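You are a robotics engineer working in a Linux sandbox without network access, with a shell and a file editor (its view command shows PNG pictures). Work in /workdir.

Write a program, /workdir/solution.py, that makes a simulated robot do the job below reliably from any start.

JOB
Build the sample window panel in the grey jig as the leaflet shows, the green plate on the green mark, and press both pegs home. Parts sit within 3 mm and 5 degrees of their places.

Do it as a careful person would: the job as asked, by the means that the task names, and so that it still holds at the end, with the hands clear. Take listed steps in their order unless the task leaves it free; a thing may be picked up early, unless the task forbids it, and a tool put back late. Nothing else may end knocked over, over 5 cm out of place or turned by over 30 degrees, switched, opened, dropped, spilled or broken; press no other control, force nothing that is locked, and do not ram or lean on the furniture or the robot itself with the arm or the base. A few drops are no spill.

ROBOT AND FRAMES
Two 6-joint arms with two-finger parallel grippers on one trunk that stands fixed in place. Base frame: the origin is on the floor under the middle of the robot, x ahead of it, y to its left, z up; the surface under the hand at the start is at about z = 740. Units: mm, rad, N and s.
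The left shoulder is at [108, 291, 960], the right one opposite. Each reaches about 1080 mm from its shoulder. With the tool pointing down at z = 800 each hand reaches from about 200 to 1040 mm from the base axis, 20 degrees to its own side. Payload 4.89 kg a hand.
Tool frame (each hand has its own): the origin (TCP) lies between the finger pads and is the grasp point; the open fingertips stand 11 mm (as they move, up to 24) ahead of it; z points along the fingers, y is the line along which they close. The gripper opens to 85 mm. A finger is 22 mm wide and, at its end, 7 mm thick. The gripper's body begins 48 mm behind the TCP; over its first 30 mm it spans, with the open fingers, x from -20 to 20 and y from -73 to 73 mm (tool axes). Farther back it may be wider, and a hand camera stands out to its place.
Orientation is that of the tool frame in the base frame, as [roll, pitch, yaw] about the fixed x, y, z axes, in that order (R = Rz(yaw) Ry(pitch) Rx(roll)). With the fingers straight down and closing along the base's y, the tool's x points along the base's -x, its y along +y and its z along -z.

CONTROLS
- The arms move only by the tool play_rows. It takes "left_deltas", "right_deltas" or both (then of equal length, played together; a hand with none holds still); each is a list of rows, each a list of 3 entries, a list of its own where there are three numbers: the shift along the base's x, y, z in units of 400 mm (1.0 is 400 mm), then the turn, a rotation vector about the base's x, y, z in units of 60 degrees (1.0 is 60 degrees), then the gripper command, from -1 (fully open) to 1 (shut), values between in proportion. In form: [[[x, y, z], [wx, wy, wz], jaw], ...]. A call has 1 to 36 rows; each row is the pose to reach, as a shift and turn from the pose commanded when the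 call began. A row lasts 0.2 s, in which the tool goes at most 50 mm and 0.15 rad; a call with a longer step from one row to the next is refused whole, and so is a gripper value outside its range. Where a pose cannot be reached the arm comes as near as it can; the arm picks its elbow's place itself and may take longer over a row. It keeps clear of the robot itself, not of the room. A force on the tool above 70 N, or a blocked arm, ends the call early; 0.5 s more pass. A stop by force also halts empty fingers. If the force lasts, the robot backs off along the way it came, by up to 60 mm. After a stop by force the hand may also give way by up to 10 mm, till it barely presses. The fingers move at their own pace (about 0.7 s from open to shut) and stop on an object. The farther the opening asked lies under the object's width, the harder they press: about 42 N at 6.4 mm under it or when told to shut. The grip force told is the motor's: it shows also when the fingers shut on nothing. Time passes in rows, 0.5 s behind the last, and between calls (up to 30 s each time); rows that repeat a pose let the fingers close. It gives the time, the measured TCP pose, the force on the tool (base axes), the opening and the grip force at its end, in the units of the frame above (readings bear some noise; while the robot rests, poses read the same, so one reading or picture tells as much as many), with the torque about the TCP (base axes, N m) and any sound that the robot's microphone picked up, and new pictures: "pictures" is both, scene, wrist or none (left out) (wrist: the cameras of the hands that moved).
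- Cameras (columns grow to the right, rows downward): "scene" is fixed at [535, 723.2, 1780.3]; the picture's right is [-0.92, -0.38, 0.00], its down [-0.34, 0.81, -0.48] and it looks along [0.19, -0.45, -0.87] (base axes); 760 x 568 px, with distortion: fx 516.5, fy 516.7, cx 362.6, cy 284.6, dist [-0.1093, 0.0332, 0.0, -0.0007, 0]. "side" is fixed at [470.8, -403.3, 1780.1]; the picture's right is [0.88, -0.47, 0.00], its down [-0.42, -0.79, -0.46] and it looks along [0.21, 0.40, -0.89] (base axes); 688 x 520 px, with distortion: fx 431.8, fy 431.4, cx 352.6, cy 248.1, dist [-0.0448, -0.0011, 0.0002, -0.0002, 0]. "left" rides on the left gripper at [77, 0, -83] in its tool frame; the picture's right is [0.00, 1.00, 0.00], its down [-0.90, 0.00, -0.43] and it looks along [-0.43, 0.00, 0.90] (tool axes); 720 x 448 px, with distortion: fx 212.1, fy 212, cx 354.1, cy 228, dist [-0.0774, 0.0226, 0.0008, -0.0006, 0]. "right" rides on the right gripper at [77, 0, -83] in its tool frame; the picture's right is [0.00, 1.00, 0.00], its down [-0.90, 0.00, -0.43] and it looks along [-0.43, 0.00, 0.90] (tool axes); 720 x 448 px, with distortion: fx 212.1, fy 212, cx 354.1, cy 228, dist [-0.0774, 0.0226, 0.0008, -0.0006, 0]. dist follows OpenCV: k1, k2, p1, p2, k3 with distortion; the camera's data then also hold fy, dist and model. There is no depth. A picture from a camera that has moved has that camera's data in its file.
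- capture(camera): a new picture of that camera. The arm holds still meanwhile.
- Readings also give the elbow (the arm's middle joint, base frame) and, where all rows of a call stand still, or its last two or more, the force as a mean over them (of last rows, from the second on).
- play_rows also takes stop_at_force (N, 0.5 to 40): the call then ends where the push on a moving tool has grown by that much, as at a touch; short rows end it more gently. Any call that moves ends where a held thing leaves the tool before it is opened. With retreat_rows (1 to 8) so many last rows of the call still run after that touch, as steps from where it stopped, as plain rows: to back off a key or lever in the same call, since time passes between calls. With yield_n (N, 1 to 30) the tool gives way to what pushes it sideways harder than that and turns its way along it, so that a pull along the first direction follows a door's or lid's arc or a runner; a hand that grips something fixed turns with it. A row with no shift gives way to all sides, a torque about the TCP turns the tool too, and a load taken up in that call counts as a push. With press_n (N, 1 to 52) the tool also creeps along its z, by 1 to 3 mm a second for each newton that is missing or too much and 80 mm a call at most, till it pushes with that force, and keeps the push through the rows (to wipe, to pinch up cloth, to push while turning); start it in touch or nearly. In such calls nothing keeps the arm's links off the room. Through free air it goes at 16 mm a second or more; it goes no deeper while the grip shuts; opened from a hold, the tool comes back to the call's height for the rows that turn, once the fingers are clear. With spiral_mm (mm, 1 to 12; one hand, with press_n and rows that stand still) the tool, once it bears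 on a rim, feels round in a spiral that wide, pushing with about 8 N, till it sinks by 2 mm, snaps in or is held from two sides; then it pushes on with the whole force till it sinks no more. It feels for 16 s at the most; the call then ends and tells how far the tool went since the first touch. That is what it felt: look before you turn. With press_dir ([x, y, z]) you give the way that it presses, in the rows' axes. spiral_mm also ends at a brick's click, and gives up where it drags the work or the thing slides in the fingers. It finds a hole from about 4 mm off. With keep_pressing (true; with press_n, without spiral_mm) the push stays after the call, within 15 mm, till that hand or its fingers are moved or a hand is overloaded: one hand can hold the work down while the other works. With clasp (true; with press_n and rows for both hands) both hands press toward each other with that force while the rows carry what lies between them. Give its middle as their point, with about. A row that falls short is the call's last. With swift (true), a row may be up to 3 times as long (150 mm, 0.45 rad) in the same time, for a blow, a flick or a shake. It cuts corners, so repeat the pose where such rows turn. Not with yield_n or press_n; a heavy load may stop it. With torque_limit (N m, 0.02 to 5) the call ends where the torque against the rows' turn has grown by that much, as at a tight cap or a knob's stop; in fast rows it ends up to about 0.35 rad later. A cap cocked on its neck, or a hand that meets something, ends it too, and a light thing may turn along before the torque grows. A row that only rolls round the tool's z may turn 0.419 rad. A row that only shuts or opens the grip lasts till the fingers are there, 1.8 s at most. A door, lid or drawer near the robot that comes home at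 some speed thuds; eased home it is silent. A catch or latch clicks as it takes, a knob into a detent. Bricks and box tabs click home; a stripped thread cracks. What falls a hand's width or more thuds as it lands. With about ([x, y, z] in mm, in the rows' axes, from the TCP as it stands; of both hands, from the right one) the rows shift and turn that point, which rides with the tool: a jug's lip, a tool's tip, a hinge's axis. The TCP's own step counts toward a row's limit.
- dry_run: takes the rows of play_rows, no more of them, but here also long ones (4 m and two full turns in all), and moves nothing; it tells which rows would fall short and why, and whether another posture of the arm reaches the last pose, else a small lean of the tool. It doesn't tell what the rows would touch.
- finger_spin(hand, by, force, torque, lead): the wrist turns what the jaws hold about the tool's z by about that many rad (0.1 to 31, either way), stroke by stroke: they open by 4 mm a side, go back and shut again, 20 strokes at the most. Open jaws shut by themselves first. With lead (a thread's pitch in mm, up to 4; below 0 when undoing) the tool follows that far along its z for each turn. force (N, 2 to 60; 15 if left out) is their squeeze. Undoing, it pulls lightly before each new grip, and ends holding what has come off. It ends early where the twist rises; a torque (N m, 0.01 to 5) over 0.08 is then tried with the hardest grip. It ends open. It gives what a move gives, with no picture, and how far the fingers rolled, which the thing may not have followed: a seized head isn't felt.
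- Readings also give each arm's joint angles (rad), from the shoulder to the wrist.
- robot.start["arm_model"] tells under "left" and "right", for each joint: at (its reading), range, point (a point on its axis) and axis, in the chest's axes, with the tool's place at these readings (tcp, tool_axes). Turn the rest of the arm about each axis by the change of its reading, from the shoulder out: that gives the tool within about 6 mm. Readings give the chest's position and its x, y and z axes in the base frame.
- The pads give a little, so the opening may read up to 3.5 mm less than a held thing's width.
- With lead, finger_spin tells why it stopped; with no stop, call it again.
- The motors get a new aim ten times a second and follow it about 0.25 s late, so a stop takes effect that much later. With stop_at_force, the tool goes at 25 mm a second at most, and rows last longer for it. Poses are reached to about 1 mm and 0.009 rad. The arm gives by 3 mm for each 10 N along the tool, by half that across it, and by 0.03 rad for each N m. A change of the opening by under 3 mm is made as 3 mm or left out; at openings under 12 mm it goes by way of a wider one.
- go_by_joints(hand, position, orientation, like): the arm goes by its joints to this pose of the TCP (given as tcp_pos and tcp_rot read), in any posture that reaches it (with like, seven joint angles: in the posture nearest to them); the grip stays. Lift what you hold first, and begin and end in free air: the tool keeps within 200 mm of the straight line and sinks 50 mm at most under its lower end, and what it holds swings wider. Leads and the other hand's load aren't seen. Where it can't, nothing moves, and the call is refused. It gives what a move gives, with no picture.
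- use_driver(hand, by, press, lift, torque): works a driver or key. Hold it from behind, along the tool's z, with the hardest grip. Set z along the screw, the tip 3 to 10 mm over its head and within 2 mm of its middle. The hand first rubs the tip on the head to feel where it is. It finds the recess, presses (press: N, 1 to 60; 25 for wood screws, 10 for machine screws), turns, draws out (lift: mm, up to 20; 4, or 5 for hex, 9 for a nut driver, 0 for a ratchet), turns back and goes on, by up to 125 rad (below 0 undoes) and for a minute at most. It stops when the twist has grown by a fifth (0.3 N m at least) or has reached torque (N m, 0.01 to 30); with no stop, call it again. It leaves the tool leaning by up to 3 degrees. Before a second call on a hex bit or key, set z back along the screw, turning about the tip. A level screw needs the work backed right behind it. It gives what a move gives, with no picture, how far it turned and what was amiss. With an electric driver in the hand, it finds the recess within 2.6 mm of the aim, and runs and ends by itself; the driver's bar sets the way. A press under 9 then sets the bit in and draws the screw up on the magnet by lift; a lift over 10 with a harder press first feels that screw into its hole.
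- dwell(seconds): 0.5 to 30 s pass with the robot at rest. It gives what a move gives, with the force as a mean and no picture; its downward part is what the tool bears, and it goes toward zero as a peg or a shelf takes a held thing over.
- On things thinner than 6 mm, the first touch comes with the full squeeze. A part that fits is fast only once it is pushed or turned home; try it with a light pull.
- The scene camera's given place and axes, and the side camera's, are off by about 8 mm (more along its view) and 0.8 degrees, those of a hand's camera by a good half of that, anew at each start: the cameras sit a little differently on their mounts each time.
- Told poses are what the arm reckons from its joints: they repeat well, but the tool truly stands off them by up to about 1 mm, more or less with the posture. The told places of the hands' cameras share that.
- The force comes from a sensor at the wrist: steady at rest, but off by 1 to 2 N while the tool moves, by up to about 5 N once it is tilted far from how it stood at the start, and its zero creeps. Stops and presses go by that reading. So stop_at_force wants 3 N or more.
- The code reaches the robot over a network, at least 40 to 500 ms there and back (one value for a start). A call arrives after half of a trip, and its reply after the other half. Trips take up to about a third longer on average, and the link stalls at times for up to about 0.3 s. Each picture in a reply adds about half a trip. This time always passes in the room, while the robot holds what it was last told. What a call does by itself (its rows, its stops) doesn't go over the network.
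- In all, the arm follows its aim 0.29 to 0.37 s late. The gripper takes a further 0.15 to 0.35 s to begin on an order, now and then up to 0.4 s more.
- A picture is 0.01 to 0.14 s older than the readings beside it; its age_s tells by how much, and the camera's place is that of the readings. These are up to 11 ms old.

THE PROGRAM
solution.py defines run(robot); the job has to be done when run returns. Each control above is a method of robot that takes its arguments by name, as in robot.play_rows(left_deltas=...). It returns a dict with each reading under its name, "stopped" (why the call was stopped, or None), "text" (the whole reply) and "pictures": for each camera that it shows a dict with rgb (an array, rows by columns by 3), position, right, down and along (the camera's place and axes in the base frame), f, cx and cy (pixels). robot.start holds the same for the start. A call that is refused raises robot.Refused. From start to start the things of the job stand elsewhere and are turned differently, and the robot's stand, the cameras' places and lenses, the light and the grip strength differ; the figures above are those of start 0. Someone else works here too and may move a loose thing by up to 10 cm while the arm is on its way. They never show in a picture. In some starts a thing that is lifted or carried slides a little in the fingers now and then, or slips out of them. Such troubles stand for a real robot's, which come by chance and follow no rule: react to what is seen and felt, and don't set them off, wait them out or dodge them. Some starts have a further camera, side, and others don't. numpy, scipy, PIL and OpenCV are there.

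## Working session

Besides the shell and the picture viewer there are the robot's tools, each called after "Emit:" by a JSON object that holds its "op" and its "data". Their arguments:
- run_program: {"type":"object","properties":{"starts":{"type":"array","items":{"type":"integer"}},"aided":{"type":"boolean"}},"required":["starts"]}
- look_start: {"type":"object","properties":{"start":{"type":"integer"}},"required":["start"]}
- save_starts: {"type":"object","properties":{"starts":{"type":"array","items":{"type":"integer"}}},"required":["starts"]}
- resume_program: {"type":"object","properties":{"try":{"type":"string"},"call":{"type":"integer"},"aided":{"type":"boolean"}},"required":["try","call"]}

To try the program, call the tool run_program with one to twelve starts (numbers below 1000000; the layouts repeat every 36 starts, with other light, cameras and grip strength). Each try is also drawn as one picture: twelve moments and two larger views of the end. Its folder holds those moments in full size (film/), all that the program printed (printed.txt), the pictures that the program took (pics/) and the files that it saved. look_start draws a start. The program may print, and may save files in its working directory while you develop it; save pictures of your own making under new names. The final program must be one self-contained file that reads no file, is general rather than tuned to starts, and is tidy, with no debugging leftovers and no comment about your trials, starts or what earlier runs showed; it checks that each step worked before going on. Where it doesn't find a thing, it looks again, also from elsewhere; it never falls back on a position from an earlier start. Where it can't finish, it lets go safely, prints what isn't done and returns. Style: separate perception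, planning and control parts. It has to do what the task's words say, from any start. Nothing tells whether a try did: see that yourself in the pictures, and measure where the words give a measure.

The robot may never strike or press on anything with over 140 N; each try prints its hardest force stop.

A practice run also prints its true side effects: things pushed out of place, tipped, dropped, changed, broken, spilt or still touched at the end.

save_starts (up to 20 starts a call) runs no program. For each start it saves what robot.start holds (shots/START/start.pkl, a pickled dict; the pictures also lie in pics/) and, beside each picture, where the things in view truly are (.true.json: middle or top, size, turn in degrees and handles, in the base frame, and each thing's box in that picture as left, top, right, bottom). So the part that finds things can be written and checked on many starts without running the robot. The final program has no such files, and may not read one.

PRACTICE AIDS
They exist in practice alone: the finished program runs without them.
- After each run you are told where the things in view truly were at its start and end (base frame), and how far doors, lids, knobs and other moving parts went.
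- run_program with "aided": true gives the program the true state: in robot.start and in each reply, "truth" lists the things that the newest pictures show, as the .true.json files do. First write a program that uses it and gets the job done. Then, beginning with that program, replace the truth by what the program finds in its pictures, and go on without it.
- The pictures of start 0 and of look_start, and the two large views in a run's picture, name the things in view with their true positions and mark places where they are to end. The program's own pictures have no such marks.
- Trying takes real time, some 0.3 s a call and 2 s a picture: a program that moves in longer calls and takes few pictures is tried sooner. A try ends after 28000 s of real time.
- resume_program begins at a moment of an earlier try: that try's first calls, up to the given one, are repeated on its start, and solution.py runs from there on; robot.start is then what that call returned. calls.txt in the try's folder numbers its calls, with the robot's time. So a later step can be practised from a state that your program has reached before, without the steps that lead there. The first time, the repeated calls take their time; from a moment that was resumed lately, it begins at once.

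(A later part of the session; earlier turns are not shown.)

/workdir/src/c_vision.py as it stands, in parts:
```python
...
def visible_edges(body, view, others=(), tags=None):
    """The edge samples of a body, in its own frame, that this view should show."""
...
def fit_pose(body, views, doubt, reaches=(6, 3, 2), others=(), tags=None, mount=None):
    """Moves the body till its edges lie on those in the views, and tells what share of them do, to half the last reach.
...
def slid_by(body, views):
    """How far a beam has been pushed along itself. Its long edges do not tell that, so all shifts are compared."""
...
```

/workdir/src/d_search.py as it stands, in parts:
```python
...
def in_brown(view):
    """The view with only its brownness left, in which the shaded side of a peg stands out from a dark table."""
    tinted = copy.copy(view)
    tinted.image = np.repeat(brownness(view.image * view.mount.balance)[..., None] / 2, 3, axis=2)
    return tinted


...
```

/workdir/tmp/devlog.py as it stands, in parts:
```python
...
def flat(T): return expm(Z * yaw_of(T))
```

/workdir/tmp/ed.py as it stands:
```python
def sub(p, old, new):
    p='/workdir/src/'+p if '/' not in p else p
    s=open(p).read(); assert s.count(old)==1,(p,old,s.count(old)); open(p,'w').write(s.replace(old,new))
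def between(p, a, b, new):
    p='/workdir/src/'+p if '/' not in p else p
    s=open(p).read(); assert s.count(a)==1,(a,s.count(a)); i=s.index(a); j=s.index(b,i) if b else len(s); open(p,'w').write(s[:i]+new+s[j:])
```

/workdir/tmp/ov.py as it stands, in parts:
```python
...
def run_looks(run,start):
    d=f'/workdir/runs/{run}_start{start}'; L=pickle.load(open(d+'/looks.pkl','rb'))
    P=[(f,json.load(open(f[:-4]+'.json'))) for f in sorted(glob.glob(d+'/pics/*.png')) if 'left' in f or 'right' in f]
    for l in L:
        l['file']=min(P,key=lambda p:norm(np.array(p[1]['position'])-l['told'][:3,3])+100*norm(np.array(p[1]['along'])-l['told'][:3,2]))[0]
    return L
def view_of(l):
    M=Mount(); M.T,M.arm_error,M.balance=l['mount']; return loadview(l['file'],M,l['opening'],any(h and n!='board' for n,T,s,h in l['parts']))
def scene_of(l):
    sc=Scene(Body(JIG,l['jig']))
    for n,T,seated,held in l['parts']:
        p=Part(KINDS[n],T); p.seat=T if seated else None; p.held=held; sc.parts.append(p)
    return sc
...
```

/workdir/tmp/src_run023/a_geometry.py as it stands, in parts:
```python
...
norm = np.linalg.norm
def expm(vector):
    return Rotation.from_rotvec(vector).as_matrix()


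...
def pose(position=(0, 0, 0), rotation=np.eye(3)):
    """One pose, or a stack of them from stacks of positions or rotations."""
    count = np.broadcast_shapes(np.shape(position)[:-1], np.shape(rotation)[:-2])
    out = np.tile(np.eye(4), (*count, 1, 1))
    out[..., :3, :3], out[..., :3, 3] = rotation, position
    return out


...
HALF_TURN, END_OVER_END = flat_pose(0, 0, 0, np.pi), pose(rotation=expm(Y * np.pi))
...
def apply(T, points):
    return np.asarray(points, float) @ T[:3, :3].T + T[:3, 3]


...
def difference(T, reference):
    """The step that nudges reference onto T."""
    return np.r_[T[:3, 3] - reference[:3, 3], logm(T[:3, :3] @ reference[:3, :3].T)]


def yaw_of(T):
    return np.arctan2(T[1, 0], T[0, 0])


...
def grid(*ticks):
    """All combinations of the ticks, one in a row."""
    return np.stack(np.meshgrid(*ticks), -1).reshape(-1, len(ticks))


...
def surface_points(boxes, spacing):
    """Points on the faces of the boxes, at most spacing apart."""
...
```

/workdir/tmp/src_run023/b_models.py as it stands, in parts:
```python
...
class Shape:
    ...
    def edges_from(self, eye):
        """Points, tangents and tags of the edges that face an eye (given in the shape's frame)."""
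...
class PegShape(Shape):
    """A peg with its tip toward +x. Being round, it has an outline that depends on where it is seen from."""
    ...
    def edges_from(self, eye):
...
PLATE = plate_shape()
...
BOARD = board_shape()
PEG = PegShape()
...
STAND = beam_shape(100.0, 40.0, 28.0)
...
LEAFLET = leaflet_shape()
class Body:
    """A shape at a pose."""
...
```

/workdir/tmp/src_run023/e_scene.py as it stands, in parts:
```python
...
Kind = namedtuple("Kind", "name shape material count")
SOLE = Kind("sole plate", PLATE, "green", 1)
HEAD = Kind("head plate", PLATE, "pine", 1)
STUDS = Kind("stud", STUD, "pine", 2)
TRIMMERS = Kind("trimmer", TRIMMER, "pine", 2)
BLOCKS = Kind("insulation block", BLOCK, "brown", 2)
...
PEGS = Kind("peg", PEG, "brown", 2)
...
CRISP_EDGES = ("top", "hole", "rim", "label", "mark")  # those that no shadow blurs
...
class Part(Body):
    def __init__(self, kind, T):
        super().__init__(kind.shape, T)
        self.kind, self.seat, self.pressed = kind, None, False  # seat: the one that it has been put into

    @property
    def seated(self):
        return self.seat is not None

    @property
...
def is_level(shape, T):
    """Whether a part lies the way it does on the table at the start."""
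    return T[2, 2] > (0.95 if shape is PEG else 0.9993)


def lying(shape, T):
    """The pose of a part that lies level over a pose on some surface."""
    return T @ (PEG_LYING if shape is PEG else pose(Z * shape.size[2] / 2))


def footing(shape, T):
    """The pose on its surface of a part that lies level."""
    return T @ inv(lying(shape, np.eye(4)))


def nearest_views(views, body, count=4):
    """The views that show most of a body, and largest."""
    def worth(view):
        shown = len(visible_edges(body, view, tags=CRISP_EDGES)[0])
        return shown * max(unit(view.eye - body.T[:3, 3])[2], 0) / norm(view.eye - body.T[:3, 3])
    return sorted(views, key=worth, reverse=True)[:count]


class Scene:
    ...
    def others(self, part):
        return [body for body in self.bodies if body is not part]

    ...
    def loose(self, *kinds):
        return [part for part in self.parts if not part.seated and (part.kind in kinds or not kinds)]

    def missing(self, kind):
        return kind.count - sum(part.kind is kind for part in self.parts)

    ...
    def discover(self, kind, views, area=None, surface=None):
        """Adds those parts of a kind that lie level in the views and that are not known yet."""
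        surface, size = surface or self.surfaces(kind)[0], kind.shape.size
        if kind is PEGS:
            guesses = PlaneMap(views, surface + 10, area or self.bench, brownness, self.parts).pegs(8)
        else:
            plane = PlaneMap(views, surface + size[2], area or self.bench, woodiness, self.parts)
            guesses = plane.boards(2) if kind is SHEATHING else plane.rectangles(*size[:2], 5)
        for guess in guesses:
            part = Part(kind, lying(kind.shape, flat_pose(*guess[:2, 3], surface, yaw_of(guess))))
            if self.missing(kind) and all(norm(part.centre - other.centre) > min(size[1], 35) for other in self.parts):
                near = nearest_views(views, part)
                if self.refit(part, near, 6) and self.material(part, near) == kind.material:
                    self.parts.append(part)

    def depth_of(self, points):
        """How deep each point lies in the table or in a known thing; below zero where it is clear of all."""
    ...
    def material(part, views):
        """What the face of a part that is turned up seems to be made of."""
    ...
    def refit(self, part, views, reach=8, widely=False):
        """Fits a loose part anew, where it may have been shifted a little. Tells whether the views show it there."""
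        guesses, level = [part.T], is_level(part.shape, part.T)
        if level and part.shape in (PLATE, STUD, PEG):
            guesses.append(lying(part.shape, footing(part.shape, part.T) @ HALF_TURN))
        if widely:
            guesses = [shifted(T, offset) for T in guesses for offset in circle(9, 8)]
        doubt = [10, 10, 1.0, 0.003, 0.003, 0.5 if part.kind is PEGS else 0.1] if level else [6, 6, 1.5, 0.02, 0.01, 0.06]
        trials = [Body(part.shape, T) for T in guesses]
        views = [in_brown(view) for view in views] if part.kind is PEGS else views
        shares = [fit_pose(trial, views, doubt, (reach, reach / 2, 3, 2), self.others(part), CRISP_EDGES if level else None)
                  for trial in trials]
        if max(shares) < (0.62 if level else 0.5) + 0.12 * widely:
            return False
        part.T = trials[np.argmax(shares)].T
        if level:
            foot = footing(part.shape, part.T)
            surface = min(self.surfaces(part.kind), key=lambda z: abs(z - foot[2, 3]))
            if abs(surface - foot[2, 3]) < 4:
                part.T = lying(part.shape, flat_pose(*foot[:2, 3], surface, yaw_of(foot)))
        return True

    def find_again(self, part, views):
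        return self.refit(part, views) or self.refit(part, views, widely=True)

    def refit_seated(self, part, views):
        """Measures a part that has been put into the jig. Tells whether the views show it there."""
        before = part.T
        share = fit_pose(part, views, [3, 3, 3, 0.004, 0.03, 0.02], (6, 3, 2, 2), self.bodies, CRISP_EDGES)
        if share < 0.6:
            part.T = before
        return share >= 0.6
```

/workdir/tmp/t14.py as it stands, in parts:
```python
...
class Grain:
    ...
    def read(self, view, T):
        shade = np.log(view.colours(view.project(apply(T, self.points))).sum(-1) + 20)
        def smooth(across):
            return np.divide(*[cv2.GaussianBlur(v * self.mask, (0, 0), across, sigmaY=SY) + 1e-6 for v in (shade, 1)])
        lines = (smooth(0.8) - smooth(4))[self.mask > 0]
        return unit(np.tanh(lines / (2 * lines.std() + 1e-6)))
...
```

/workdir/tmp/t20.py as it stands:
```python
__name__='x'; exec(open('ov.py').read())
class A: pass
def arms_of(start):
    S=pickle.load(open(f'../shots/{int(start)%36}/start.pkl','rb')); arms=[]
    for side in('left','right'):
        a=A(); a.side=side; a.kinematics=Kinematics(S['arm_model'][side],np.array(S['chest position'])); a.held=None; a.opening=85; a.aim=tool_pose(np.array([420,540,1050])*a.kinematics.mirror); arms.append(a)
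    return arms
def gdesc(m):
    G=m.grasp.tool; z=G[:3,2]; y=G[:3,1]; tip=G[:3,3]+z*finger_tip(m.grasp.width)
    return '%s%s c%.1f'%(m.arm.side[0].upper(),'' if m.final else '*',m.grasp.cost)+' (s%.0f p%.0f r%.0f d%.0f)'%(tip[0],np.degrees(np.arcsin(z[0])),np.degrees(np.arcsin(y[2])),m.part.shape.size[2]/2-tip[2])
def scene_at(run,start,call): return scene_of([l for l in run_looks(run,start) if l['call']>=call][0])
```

```bash
cd /workdir/tmp && cat > t27.py <<'EOF'
__name__='x'; exec(open('t20.py').read())
import os
for run in ('019','023'):
  for d in sorted(glob.glob(f'/workdir/runs/{run}_start*')):
    s=d.split('start')[1]
    if not os.path.exists(d+'/looks.pkl'): continue
    for l in run_looks(run,s):
        sc=scene_of(l)
        if any(p.held for p in sc.parts) or not sc.loose(PEGS): continue
        v=view_of(l)
        for p in sc.loose(PEGS):
            dist=norm(p.centre-v.eye)
            if dist<240 and is_level(PEG,p.T) and len(visible_edges(p,v,sc.others(p))[0])>25:
                out=[]
                for yawd,fin in ((.5,2),(.5,max(2,3*212/dist)),(.1,max(2,3*212/dist))):
                    T2=lying(PEG,footing(PEG,p.T)@HALF_TURN); r=[]
                    for T in (p.T,T2):
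                        t=Body(PEG,T); sh=fit_pose(t,[in_brown(v)],[10,10,1,.003,.003,yawd],np.maximum((8,4,3,2),fin),sc.others(p),CRISP_EDGES); r.append((sh,t.T))
                    dd=difference(r[0][1],p.T); hd=(apply(r[0][1],-X*14)-apply(p.T,-X*14))@expm(Z*yaw_of(p.T))
                    out.append('%.2f/%.2f h(%4.1f %4.1f) y%3.0f'%(r[0][0],r[1][0],hd[0],hd[1],np.degrees(dd[5])))
                print(run,s,l['call'],int(dist),' | '.join(out))
EOF
python3 t27.py | head -70
```

```text
019 0 371 166 0.89/0.11 h(-1.9  0.6) y  1 | 0.98/0.19 h(-1.8  0.6) y  1 | 0.98/0.15 h(-1.8  0.6) y  1
019 0 371 157 0.76/0.35 h(-0.3  0.5) y  1 | 0.89/0.48 h(-0.4  0.5) y  1 | 0.89/0.48 h(-0.4  0.5) y  1
019 0 373 134 0.92/0.26 h( 1.0  0.2) y  1 | 1.00/0.37 h( 1.3  0.2) y -0 | 1.00/0.37 h( 1.3  0.2) y -0
019 0 373 123 0.74/0.36 h( 0.4 -0.6) y  2 | 0.93/0.46 h(-1.9 -2.4) y  1 | 0.93/0.46 h(-1.9 -2.4) y  1
019 0 385 183 0.83/0.38 h( 0.2  2.1) y -4 | 0.98/0.48 h( 0.3  1.9) y -4 | 0.98/0.46 h( 0.3  1.9) y -4
019 0 387 134 0.85/0.22 h( 0.9  0.3) y -1 | 1.00/0.26 h( 0.2  0.2) y -1 | 1.00/0.24 h( 0.2  0.2) y -1
019 0 400 204 0.87/0.33 h( 1.1  6.3) y -8 | 0.94/0.39 h( 1.2  6.4) y -8 | 0.94/0.39 h( 1.1  6.1) y -7
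019 0 402 146 0.87/0.31 h(-0.4 -0.1) y  0 | 0.94/0.39 h(-0.3 -0.1) y  0 | 0.94/0.39 h(-0.3 -0.1) y  0
019 26 428 179 0.88/0.11 h( 0.0  0.5) y  0 | 0.98/0.13 h( 0.4  0.5) y  0 | 0.98/0.11 h( 0.4  0.5) y  0
019 26 430 147 1.00/0.20 h( 0.8 -0.3) y  3 | 1.00/0.33 h( 0.9 -0.3) y  3 | 1.00/0.35 h( 1.0 -0.4) y  2
019 26 445 191 0.87/0.15 h(-0.1 -0.3) y  0 | 0.96/0.17 h(-0.1 -0.4) y  1 | 0.96/0.17 h(-0.1 -0.4) y  1
019 26 447 152 0.88/0.09 h( 0.5 -0.1) y  1 | 0.93/0.11 h( 0.9 -0.2) y  1 | 0.93/0.13 h( 0.9 -0.2) y  0
023 22 399 196 0.74/0.31 h(-0.6  0.1) y  0 | 0.76/0.33 h(-0.6  0.0) y  0 | 0.76/0.36 h(-0.6  0.0) y  0
023 22 401 149 0.77/0.33 h(-1.3  0.1) y -1 | 0.83/0.36 h(-1.2  0.0) y -1 | 0.83/0.34 h(-1.2  0.0) y -1
023 22 421 176 0.90/0.09 h(-0.3 -0.3) y  1 | 0.98/0.15 h(-0.2 -0.3) y  1 | 0.98/0.11 h(-0.2 -0.3) y  1
023 22 423 144 0.92/0.24 h(-0.1  0.5) y  1 | 1.00/0.30 h(-0.2  0.5) y  2 | 1.00/0.30 h(-0.2  0.5) y  1
023 22 488 176 0.86/0.17 h( 0.3  0.4) y -1 | 0.95/0.24 h( 0.5  0.4) y -1 | 0.95/0.13 h( 0.5  0.4) y -1
023 22 490 143 1.00/0.13 h( 0.5  0.1) y -1 | 1.00/0.35 h( 1.1  0.2) y -2 | 1.00/0.35 h( 1.1  0.2) y -3
023 22 541 215 0.93/0.43 h( 2.5  1.9) y  1 | 0.94/0.54 h( 2.5  1.9) y  1 | 0.96/0.42 h( 2.5  1.9) y  1
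023 22 543 152 0.87/0.35 h(-0.2  0.3) y -1 | 0.98/0.41 h(-0.1  0.2) y -1 | 0.98/0.41 h(-0.1  0.2) y -1
023 22 563 176 0.58/0.19 h( 2.0 -0.1) y -1 | 0.84/0.24 h( 2.0 -0.0) y -1 | 0.84/0.24 h( 2.0 -0.0) y -0
023 22 579 175 0.63/0.26 h(-0.3  0.4) y -0 | 0.79/0.33 h(-0.3  0.4) y -0 | 0.79/0.35 h(-0.2  0.4) y -0
023 22 594 176 0.65/0.24 h(-0.1  0.2) y  0 | 0.81/0.37 h(-0.1  0.3) y  0 | 0.81/0.37 h(-0.1  0.3) y  0
023 22 609 176 0.71/0.31 h( 0.4  2.7) y -6 | 0.88/0.39 h( 0.6  2.7) y -6 | 0.86/0.39 h( 0.6  2.7) y -6
023 22 624 177 0.67/0.26 h( 0.3  0.7) y -1 | 0.79/0.35 h( 0.3  0.7) y -1 | 0.81/0.35 h( 0.3  0.7) y -1
023 22 639 175 0.69/0.24 h( 0.1  1.3) y -2 | 0.86/0.37 h( 0.2  1.4) y -2 | 0.88/0.37 h( 0.2  1.3) y -2
023 22 654 176 0.63/0.28 h( 0.2  0.5) y -0 | 0.77/0.33 h( 0.3  0.5) y -0 | 0.77/0.35 h( 0.3  0.5) y -0
023 22 670 176 0.60/0.28 h( 0.1  0.3) y -0 | 0.86/0.37 h( 0.1  0.4) y -0 | 0.86/0.37 h( 0.1  0.4) y -0
023 22 685 175 0.67/0.30 h( 0.3  1.3) y -1 | 0.83/0.39 h( 0.3  1.3) y -2 | 0.83/0.37 h( 0.3  1.3) y -1
023 23 555 181 0.58/0.17 h(-1.7 -0.3) y -1 | 0.98/0.28 h(-1.1  0.1) y -2 | 0.98/0.24 h(-1.2  0.0) y -2
023 23 570 181 0.83/0.11 h( 0.4 -0.5) y  1 | 1.00/0.17 h( 0.8 -0.4) y  0 | 1.00/0.15 h( 0.8 -0.4) y  0
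023 23 585 180 0.86/0.19 h( 0.4 -0.9) y  2 | 1.00/0.28 h( 0.8 -0.8) y  1 | 1.00/0.22 h( 0.8 -0.8) y  1
023 23 600 181 0.74/0.17 h(-0.0 -0.6) y  2 | 1.00/0.28 h( 0.4 -0.5) y  1 | 1.00/0.17 h( 0.4 -0.5) y  1
023 23 615 180 0.88/0.11 h(-0.2 -0.4) y  1 | 0.98/0.15 h( 0.3 -0.2) y -0 | 0.98/0.17 h( 0.3 -0.2) y -0
023 23 630 180 0.77/0.17 h( 0.2 -0.7) y  3 | 0.98/0.26 h( 0.6 -0.6) y  2 | 0.98/0.15 h( 0.6 -0.6) y  2
023 23 645 180 0.67/0.13 h(-0.2 -0.7) y  3 | 1.00/0.28 h( 0.3 -0.5) y  2 | 1.00/0.17 h( 0.3 -0.5) y  2
023 23 660 181 0.81/0.15 h( 0.3 -0.8) y  1 | 1.00/0.30 h( 0.7 -0.7) y  1 | 1.00/0.17 h( 0.7 -0.7) y  1
023 24 662 183 0.95/0.19 h( 0.8 -0.3) y  2 | 0.97/0.31 h( 1.0 -0.3) y  2 | 0.97/0.20 h( 1.0 -0.3) y  2
023 24 662 206 0.81/0.31 h(-0.4  0.0) y -1 | 0.87/0.40 h(-0.5  0.2) y -2 | 0.85/0.42 h(-0.5  0.2) y -1
023 24 664 153 0.88/0.22 h(-0.7 -0.0) y -2 | 0.92/0.26 h(-0.6 -0.0) y -0 | 0.92/0.24 h(-0.8  0.0) y  0
023 24 664 181 0.95/0.29 h(-3.2  3.9) y -2 | 0.98/0.38 h(-3.6  4.5) y -2 | 0.98/0.38 h(-3.6  4.5) y -2
023 24 719 183 0.90/0.19 h( 0.3 -1.5) y  2 | 0.97/0.24 h( 0.5 -1.5) y  1 | 0.97/0.28 h( 0.5 -1.5) y  1
023 24 721 153 0.88/0.09 h( 1.4 -0.3) y -4 | 0.96/0.33 h( 2.3 -0.0) y  1 | 0.96/0.37 h( 2.4 -0.2) y  0
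023 24 745 184 0.75/0.22 h( 4.4 -2.4) y  1 | 0.95/0.26 h( 4.6 -2.4) y  1 | 0.95/0.26 h( 4.6 -2.4) y  1
023 24 747 154 0.92/0.26 h(-0.3 -0.0) y  2 | 1.00/0.33 h(-0.3 -0.0) y  2 | 0.96/0.33 h(-0.2 -0.1) y  0
023 30 527 180 0.90/0.11 h(-0.3 -0.0) y  1 | 0.95/0.13 h(-0.1 -0.0) y  1 | 0.95/0.13 h(-0.1  0.0) y  1
023 30 529 148 0.81/0.28 h( 0.7 -0.4) y -4 | 1.00/0.39 h( 1.7 -0.3) y -0 | 1.00/0.39 h( 1.7 -0.3) y -0
023 30 546 199 0.94/0.31 h(-0.1 -0.2) y  1 | 1.00/0.37 h(-0.1 -0.2) y  1 | 1.00/0.35 h(-0.1 -0.2) y  1
023 30 550 164 0.90/0.28 h(-0.2  0.3) y -2 | 0.96/0.35 h(-0.2  0.3) y -2 | 0.96/0.22 h(-0.2  0.2) y -2
023 30 563 219 0.94/0.37 h( 0.1 -0.7) y  0 | 0.98/0.39 h( 0.1 -0.7) y  0 | 0.98/0.41 h( 0.1 -0.7) y  0
023 30 565 162 0.89/0.39 h(-0.4  0.1) y  0 | 0.98/0.41 h(-0.4  0.0) y  0 | 0.98/0.41 h(-0.4  0.0) y  0
023 30 581 181 0.83/0.11 h( 3.1 -0.2) y -1 | 0.98/0.15 h( 3.3 -0.2) y -1 | 0.95/0.17 h( 3.3 -0.2) y -1
023 30 583 150 0.85/0.20 h( 0.2 -0.5) y -4 | 1.00/0.33 h( 1.3 -0.4) y  0 | 1.00/0.35 h( 1.3 -0.4) y  0
023 34 366 223 0.83/0.31 h( 0.7  0.9) y  2 | 0.94/0.33 h( 0.7  1.1) y  2 | 0.94/0.35 h( 0.7  1.2) y  2
023 34 368 237 0.71/0.31 h(-0.5 -0.3) y  1 | 0.73/0.33 h(-0.4 -0.3) y  1 | 0.73/0.33 h(-0.4 -0.2) y  1
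023 34 368 165 0.87/0.30 h( 0.0 -0.2) y -2 | 1.00/0.33 h( 0.0 -0.3) y -2 | 1.00/0.31 h( 0.0 -0.4) y -2
023 34 378 183 0.81/0.11 h(-1.4  0.5) y -2 | 0.98/0.20 h(-1.4  0.5) y -2 | 0.95/0.17 h(-1.4  0.5) y -2
023 34 380 152 0.65/0.09 h( 0.9 -0.3) y -3 | 0.92/0.19 h( 1.5  0.3) y -7 | 0.96/0.24 h( 2.5 -0.3) y -2
023 34 395 183 0.86/0.11 h( 0.6  0.1) y  0 | 0.95/0.19 h( 0.7  0.1) y  0 | 0.95/0.24 h( 0.7  0.1) y  0
023 34 397 153 0.64/0.13 h( 0.9  0.1) y-10 | 0.88/0.24 h( 2.6  0.2) y -6 | 0.96/0.30 h( 2.5  0.5) y -2
023 34 413 183 0.83/0.11 h(-0.3  0.8) y -1 | 0.93/0.19 h(-0.2  0.8) y -1 | 0.93/0.09 h(-0.2  0.8) y -1
023 34 415 153 0.88/0.13 h( 1.2  0.3) y -3 | 0.96/0.30 h( 2.2  0.3) y -3 | 0.96/0.33 h( 2.2  0.4) y -2
023 34 467 222 0.92/0.41 h(-0.5  1.3) y -4 | 0.94/0.52 h(-0.5  1.4) y -4 | 0.94/0.46 h(-0.5  1.3) y -4
023 34 469 167 0.69/0.25 h(-1.3  0.2) y  0 | 0.88/0.36 h(-1.2  0.1) y -0 | 0.88/0.28 h(-1.2  0.1) y -0
023 34 482 214 0.93/0.43 h( 0.1  2.8) y -1 | 0.96/0.57 h( 0.1  2.9) y -1 | 0.96/0.39 h( 0.1  2.8) y -1
023 34 484 155 0.93/0.33 h(-0.0 -0.4) y  1 | 0.96/0.37 h( 0.1 -0.4) y  1 | 0.96/0.37 h( 0.1 -0.4) y  1
023 34 560 183 0.81/0.11 h( 0.3 -0.2) y -0 | 0.95/0.09 h( 0.5 -0.2) y -0 | 0.95/0.11 h( 0.5 -0.2) y -0
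023 34 562 153 0.73/0.24 h( 1.3 -0.4) y -6 | 1.00/0.37 h( 3.3 -0.4) y -0 | 1.00/0.37 h( 3.3 -0.4) y -0
023 34 619 174 0.81/0.13 h(-0.0 -0.5) y  0 | 0.98/0.17 h( 0.3 -0.5) y -0 | 0.98/0.13 h( 0.3 -0.5) y -0
023 34 621 142 0.62/0.22 h( 0.0 -0.7) y -5 | 0.96/0.31 h( 1.6 -0.9) y -4 | 0.96/0.31 h( 1.8 -0.2) y  0Exception ignored on flushing sys.stdout:
BrokenPipeError: [Errno 32] Broken pipe
```

```bash
cd /workdir/tmp && cat > t27.py <<'EOF'
__name__='x'; exec(open('t20.py').read())
import os
def shrunk(dr,dx):
    P=PegShape(); 
    def ef(eye):
        pts,t,n=PegShape.edges_from(P,eye); r=norm(pts[:,1:],axis=1,keepdims=True); pts=pts.copy(); pts[:,1:]*=(r-dr)/r; pts[:,0]-=np.sign(pts[:,0])*dx*(np.abs(pts[:,0])>20); return pts,t,n
    P.edges_from=ef; return P
variants=[(0,0),(.5,0),(.5,.5),(.9,.5),(.9,.9)]; res={v:[] for v in variants}
for run in ('019','023'):
  for d in sorted(glob.glob(f'/workdir/runs/{run}_start*')):
    s=d.split('start')[1]
    if not os.path.exists(d+'/looks.pkl'): continue
    L=run_looks(run,s)
    for l0,l1 in zip(L,L[1:]):
        sc=scene_of(l0)
        if any(p.held for p in sc.parts) or not sc.loose(PEGS) or l1['call']-l0['call']>4 or l1['side']!=l0['side'] or l1['opening']>45: continue
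        v0,v1=view_of(l0),view_of(l1); p=min(sc.loose(PEGS),key=lambda p:norm(p.centre-v1.eye))
        if norm(p.centre-v1.eye)>170: continue
        for var in variants:
            P=shrunk(*var); T=p.T; hs=[]; shs=[]
            for v in (v0,v1):
                t=Body(P,T); shs.append(fit_pose(t,[in_brown(v)],[10,10,.5,.003,.003,.15],np.maximum((8,4,3,2),3*212/norm(p.centre-v.eye)),sc.others(p),CRISP_EDGES)); T=t.T; hs.append(apply(T,-X*14))
            res[var].append(np.r_[((hs[1]-hs[0])@expm(Z*yaw_of(p.T)))[:2],shs])
for v in variants: r=np.array(res[v]); print(v,len(r),r.mean(0).round(2),r.std(0).round(2),r.min(0).round(2))
EOF
python3 t27.py
```

```text
(0, 0) 39 [ 0.65 -0.06  0.9   0.94] [0.84 0.57 0.22 0.07] [-1.5  -2.12  0.    0.69]
(0.5, 0) 39 [0.02 0.03 0.84 0.92] [0.68 0.36 0.22 0.17] [-1.56 -0.77  0.    0.  ]
(0.5, 0.5) 39 [0.01 0.06 0.83 0.92] [0.71 0.38 0.22 0.17] [-1.61 -0.78  0.    0.  ]
(0.9, 0.5) 39 [-0.39  0.18  0.72  0.86] [0.83 0.41 0.21 0.21] [-2.24 -0.67  0.    0.  ]
(0.9, 0.9) 39 [-0.26  0.2   0.71  0.86] [0.92 0.53 0.21 0.21] [-2.31 -1.49  0.    0.  ]
```

```bash
cd /workdir/tmp && cat > e30.py <<'EOF'
from ed import *
# ---- scene ----
sub('e_scene.py','''        self.kind, self.seat, self.pressed = kind, None, False  # seat: the one that it has been put into

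    @property
    def seated(self):
        return self.seat is not None
''','''        self.kind, self.seat = kind, None  # seat: the one in which it has been found to lie home

    @property
    def seated(self):
        return self.seat is not None
''')
sub('e_scene.py','''        doubt = [10, 10, 1.0, 0.003, 0.003, 0.5 if part.kind is PEGS else 0.1] if level else [6, 6, 1.5, 0.02, 0.01, 0.06]
        trials = [Body(part.shape, T) for T in guesses]
        views = [in_brown(view) for view in views] if part.kind is PEGS else views
        shares = [fit_pose(trial, views, doubt, (reach, reach / 2, 3, 2), self.others(part), CRISP_EDGES if level else None)
                  for trial in trials]
''','''        doubt = [10, 10, 1.0, 0.003, 0.003, 0.1] if level else [6, 6, 1.5, 0.02, 0.01, 0.06]
        trials, reaches = [Body(part.shape, T) for T in guesses], (reach, reach / 2, 3, 2)
        if part.kind is PEGS:  # a round thing has a soft outline
            views = [in_brown(view) for view in views]
            reaches = np.maximum(reaches, 3 * views[0].focal[0] / norm(views[0].eye - part.centre))
        shares = [fit_pose(trial, views, doubt, reaches, self.others(part), CRISP_EDGES if level else None) for trial in trials]
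''')
between('e_scene.py','    def find_again(self, part, views):',None,'''    def find_again(self, part, views):
        if part.kind is not PEGS and is_level(part.shape, part.T):
            part.T = part.T @ pose(X * slid_by(part, views))
        return self.refit(part, views) or self.refit(part, views, widely=True)

    def refit_seated(self, part, seat, views, flat):
        """Measures a part that has been put into a seat, and may be known to lie flat. Tells whether the views show it."""
        trial = Body(part.shape, seat)
        doubt = [3, 3, 0.2, 0.001, 0.001, 0.02] if flat else [3, 3, 3, 0.004, 0.03, 0.02]
        seen = fit_pose(trial, views, doubt, (8, 5, 3, 2, 2), self.others(part), CRISP_EDGES) > 0.6
        part.T = trial.T if seen else seat
        return seen
''')
sub('e_scene.py','''            if self.missing(kind) and all(norm(part.centre - other.centre) > min(size[1], 35) for other in self.parts):
                near = nearest_views(views, part)
                if self.refit(part, near, 6) and self.material(part, near) == kind.material:
                    self.parts.append(part)
''','''            if self.missing(kind) and self.has_room_for(part):
                near = nearest_views(views, part)
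                if self.refit(part, near, 6) and self.material(part, near) == kind.material and self.has_room_for(part):
                    self.parts.append(part)

    def has_room_for(self, part):
        """Whether a part can be where it seems to be, without lying within something known."""
        core = apply(part.T, surface_points(part.shape.boxes[:1] * [0.85, 0.4, 0.4], 15) + Y * (part.shape is BOARD) * 0)
        return np.mean(self.depth_of(core) > 1) < 0.15
''')
EOF
grep -n "def depth_of" -A9 ../src/e_scene.py | head -3; python3 - <<'EOF'
exec(open('/workdir/tmp/dev.py').read())
print(BOARD.boxes, PLATE.boxes[:1], PEG.boxes, LEAFLET.boxes[:2])
EOF
cat dev.py | head -30; cat t26.py
```

```text
123:    def depth_of(self, points):
124-        """How deep each point lies in the table or in a known thing; below zero where it is clear of all."""
125-        depth = self.table_z - points[:, 2]
[[[-180.  -100.    -4.5]
  [ -55.5  100.     4.5]]

 [[  55.5 -100.    -4.5]
  [ 180.   100.     4.5]]

 [[-180.  -100.    -4.5]
  [ 180.   -61.5    4.5]]

 [[-180.    61.5   -4.5]
  [ 180.   100.     4.5]]] [[[-120.   -19.   -31.5]
  [ 120.    11.    31.5]]] [[[-20.5 -10.5 -10.5]
  [ -8.5  10.5  10.5]]

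 [[ -8.5  -6.   -6. ]
  [ 20.5   6.    6. ]]] [[[ 258. -240.  -18.]
  [ 600.  240.   32.]]

 [[ 258. -225.   32.]
  [ 600.  225.   47.]]]
import glob,json,pickle,sys,time
for _f in sorted(glob.glob('/workdir/src/[a-y]_*.py')): exec(compile(open(_f).read(),_f,'exec'))
_state={}; _dbg=[]
def log(*a):
    if "-v" in sys.argv: print(*a)
np.set_printoptions(precision=2,suppress=True,linewidth=170)
CAM_IN_TOOL=pose([77,0,-83],np.array([[0,1,0],[-np.cos(0.4451),0,-np.sin(0.4451)],[-np.sin(0.4451),0,np.cos(0.4451)]]).T)
def loadview(png,mount,opening=85.,held=False):
    p=json.load(open(png[:-4]+'.json')); p['rgb']=cv2.imread(png)[...,::-1].copy()
    v=View(p,mount,None,gripper_boxes(opening)[:2 if held else None]); v.name=png
    if 'left' in png or 'right' in png: v.told_tool=v.told@inv(CAM_IN_TOOL)
    return v
def save(f,rgb): cv2.imwrite(f,np.ascontiguousarray(np.clip(rgb,0,255).astype(np.uint8)[...,::-1]))
def overlay(v,bodies,others=None,s=2,mask=True,reach=2):
    im=np.clip(cv2.resize(v.image,None,fx=s,fy=s,interpolation=cv2.INTER_CUBIC),0,255).astype(np.uint8)
    if mask:
        m=cv2.resize(v.clear_of_gripper(),None,fx=s,fy=s,interpolation=cv2.INTER_NEAREST)
        cv2.drawContours(im,cv2.findContours(m,cv2.RETR_LIST,cv2.CHAIN_APPROX_NONE)[0],-1,(0,90,255),1)
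    for b in bodies:
        m=match_edges(b,v,reach,bodies if others is None else others)
        if not m: continue
        e,_=edge_errors(b,m)
        for p,ee,w in zip(v.project(apply(b.T,m['points'])),e,m['weight']):
            cv2.circle(im,tuple(np.rint(((p+.5)*s-.5)*16).astype(int)),18,(0,255,255) if abs(ee)<1 and w>.15 else (255,0,0),-1,cv2.LINE_AA,4)
    return im
def montage(ims,cols,f):
    h=max(i.shape[0] for i in ims); w=max(i.shape[1] for i in ims)
    M=np.zeros((-(-len(ims)//cols)*h,cols*w,3),np.uint8)
    for k,i in enumerate(ims): M[k//cols*h:k//cols*h+i.shape[0],k%cols*w:k%cols*w+i.shape[1]]=np.clip(i,0,255) if i.ndim==3 else np.clip(i,0,255)[...,None]
    save(f,M)
__name__='x'; exec(open('t20.py').read())
run=sys.argv[1]; R=[]
for d in sorted(glob.glob(f'../runs/{run}_start*')):
    s=d.split('start')[1]; L=run_looks(run,s); logt=open(d+'/log.txt').read()
    grips=[int(x) for x in re.findall(r'\[(\d+)\]\s+gripped',logt)] if 're' in globals() else None
    import re
    grips=[int(x) for x in re.findall(r'\[(\d+)\]\s+gripped',logt)]
    for g in grips:
        i=[k for k,l in enumerate(L) if l['call']==g+1]
        if not i: continue
        i=i[0]; sc=scene_of(L[i]); p=[p for p in sc.parts if p.held]
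        if not p or p[0].kind in (PEGS,SHEATHING): continue
        p=p[0]; row=[]
        for k in (i-2,i-1,i):
            v=view_of(L[k]); b=Body(p.shape,p.T); fit_pose(b,[v],[1,3,1,.003,.003,.02],(5,3,2),tags=CRISP_EDGES)
            slid_by(b,[v]); a=_state['slid']; o=[]
            for sh in (-60,25):
                b2=Body(p.shape,b.T@pose(X*sh)); slid_by(b2,[v]); o+=[_state['slid'][0],_state['slid'][1]+sh]
            row.append([*a,*o])
        R.append(row)
        if max(r[0] for r in row)>0.02: print(s,g,p.kind.name,np.round(np.array(row)[:,:2].ravel(),2).tolist(),flush=True)
R=np.array(R); pickle.dump(R,open(f'slid{run}.pkl','wb'))
for k in range(3): print(k,'margin pct',np.percentile(R[:,k,[2,4]],[2,5,10,25,50]).round(3),'right',np.mean(np.abs(R[:,k,[3,5]])<4).round(2),len(R))
```

```bash
cd /workdir/tmp && python3 - <<'EOF'
s=open('e30.py').read()
s=s.replace('''        core = apply(part.T, surface_points(part.shape.boxes[:1] * [0.85, 0.4, 0.4], 15) + Y * (part.shape is BOARD) * 0)
        return np.mean(self.depth_of(core) > 1) < 0.15
''','''        low, high = part.shape.boxes[:, :1], part.shape.boxes[:, 1:]
        core = low + (high - low) * grid(*[[0.25, 0.5, 0.75]] * 3)
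        return np.mean(self.depth_of(apply(part.T, core.reshape(-1, 3))) > 1) < 0.2
''').replace('''        if part.kind is not PEGS and is_level(part.shape, part.T):
            part.T = part.T @ pose(X * slid_by(part, views))''','''        if part.kind in BEAMS and is_level(part.shape, part.T):
            part.T = part.T @ pose(X * slid_by(part, views))''')
s+='''
sub('e_scene.py','PEG_STAND = Kind("peg stand", STAND, "pine", 1)\\n','PEG_STAND = Kind("peg stand", STAND, "pine", 1)\\nBEAMS = SOLE, HEAD, STUDS, TRIMMERS, BLOCKS\\n')
sub('e_scene.py','self.loose(SOLE, HEAD, STUDS, TRIMMERS, BLOCKS)','self.loose(*BEAMS)')
sub('e_scene.py','trials.append((share * (self.material(part, views) == kind.material), part))','trials.append((share * (self.material(part, views) == kind.material) * self.has_room_for(part), part))')
'''
open('e30.py','w').write(s)
EOF
python3 e30.py && cat t8.py | head -40
```

```text
__name__='x'; exec(open('t2.py').read())
KN={'sole plate':SOLE,'head plate':HEAD,'wall stud':STUDS,'window trimmer':TRIMMERS,'insulation block':BLOCKS,'sheathing board':SHEATHING}
class A: pass
RNG=np.random.default_rng(0)
def true_scene(s):
    S=pickle.load(open(f'../shots/{s}/start.pkl','rb')); arms=[]
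    for side in('left','right'):
        a=A(); a.side=side; a.kinematics=Kinematics(S["arm_model"][side],np.array(S["chest position"])); arms.append(a)
    sc=Scene(Body(JIG,flat_pose(*jig_true(s))))
    for t in truth(s):
        if t['name'] in KN:
            k=KN[t['name']]; c=list(t['centre']); c[2]=740+k.shape.size[2]/2+(32 if k is SHEATHING else 0)
            sc.parts.append(Part(k,flat_pose(*c,rad(t['yaw']+90*(k is BLOCKS)))))
        if 'peg' in t['name']: sc.parts.append(Part(PEGS,lying(PEG,flat_pose(*t['centre'][:2],740,RNG.uniform(0,6.28)))))
    sc.parts.append(Part(PEG_STAND,sc.jig.T@flat_pose(175,425,-4,np.pi/2)))
    return sc,arms
def gdesc(m):
    G=m.grasp.tool; z=G[:3,2]; y=G[:3,1]
    tip=G[:3,3]+z*finger_tip(m.grasp.width)
    return '%s%s c%.1f'%(m.arm.side[0].upper(),'' if m.final else '*',m.grasp.cost)+(' (s%.0f p%.0f r%.0f d%.0f)'%(tip[0],np.degrees(np.arcsin(z[0])),np.degrees(np.arcsin(y[2])),m.part.shape.size[2]/2-tip[2]) if m.grasp.cost>0 else '')
if 'planonly' in sys.argv:
  for s in range(36):
    sc,arms=true_scene(s); out=[]; t=time.time()
    for kinds in((SOLE,HEAD),(STUDS,),(TRIMMERS,),(BLOCKS,),(SHEATHING,),(PEGS,)):
        while any(sc.loose(k) for k in kinds):
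            ms=[plan_move(sc,arms,p,seats_of(sc,k)) for k in kinds for p in sc.loose(k)]
            if not any(ms): out.append('FAIL '+kinds[0].name); p=[p for k in kinds for p in sc.loose(k)][0]; p.T=seats_of(sc,p.kind)[0]; p.seat=p.T; continue
            m=min((m for m in ms if m),key=lambda m:m.cost)
            if m.grasp.cost>0 or not m.final: out.append(m.part.kind.name[:4]+' '+gdesc(m))
            m.part.T=m.goal; m.part.seat=m.goal if m.final else None
    print(s,'%.0fs'%(time.time()-t),' | '.join(out))
```

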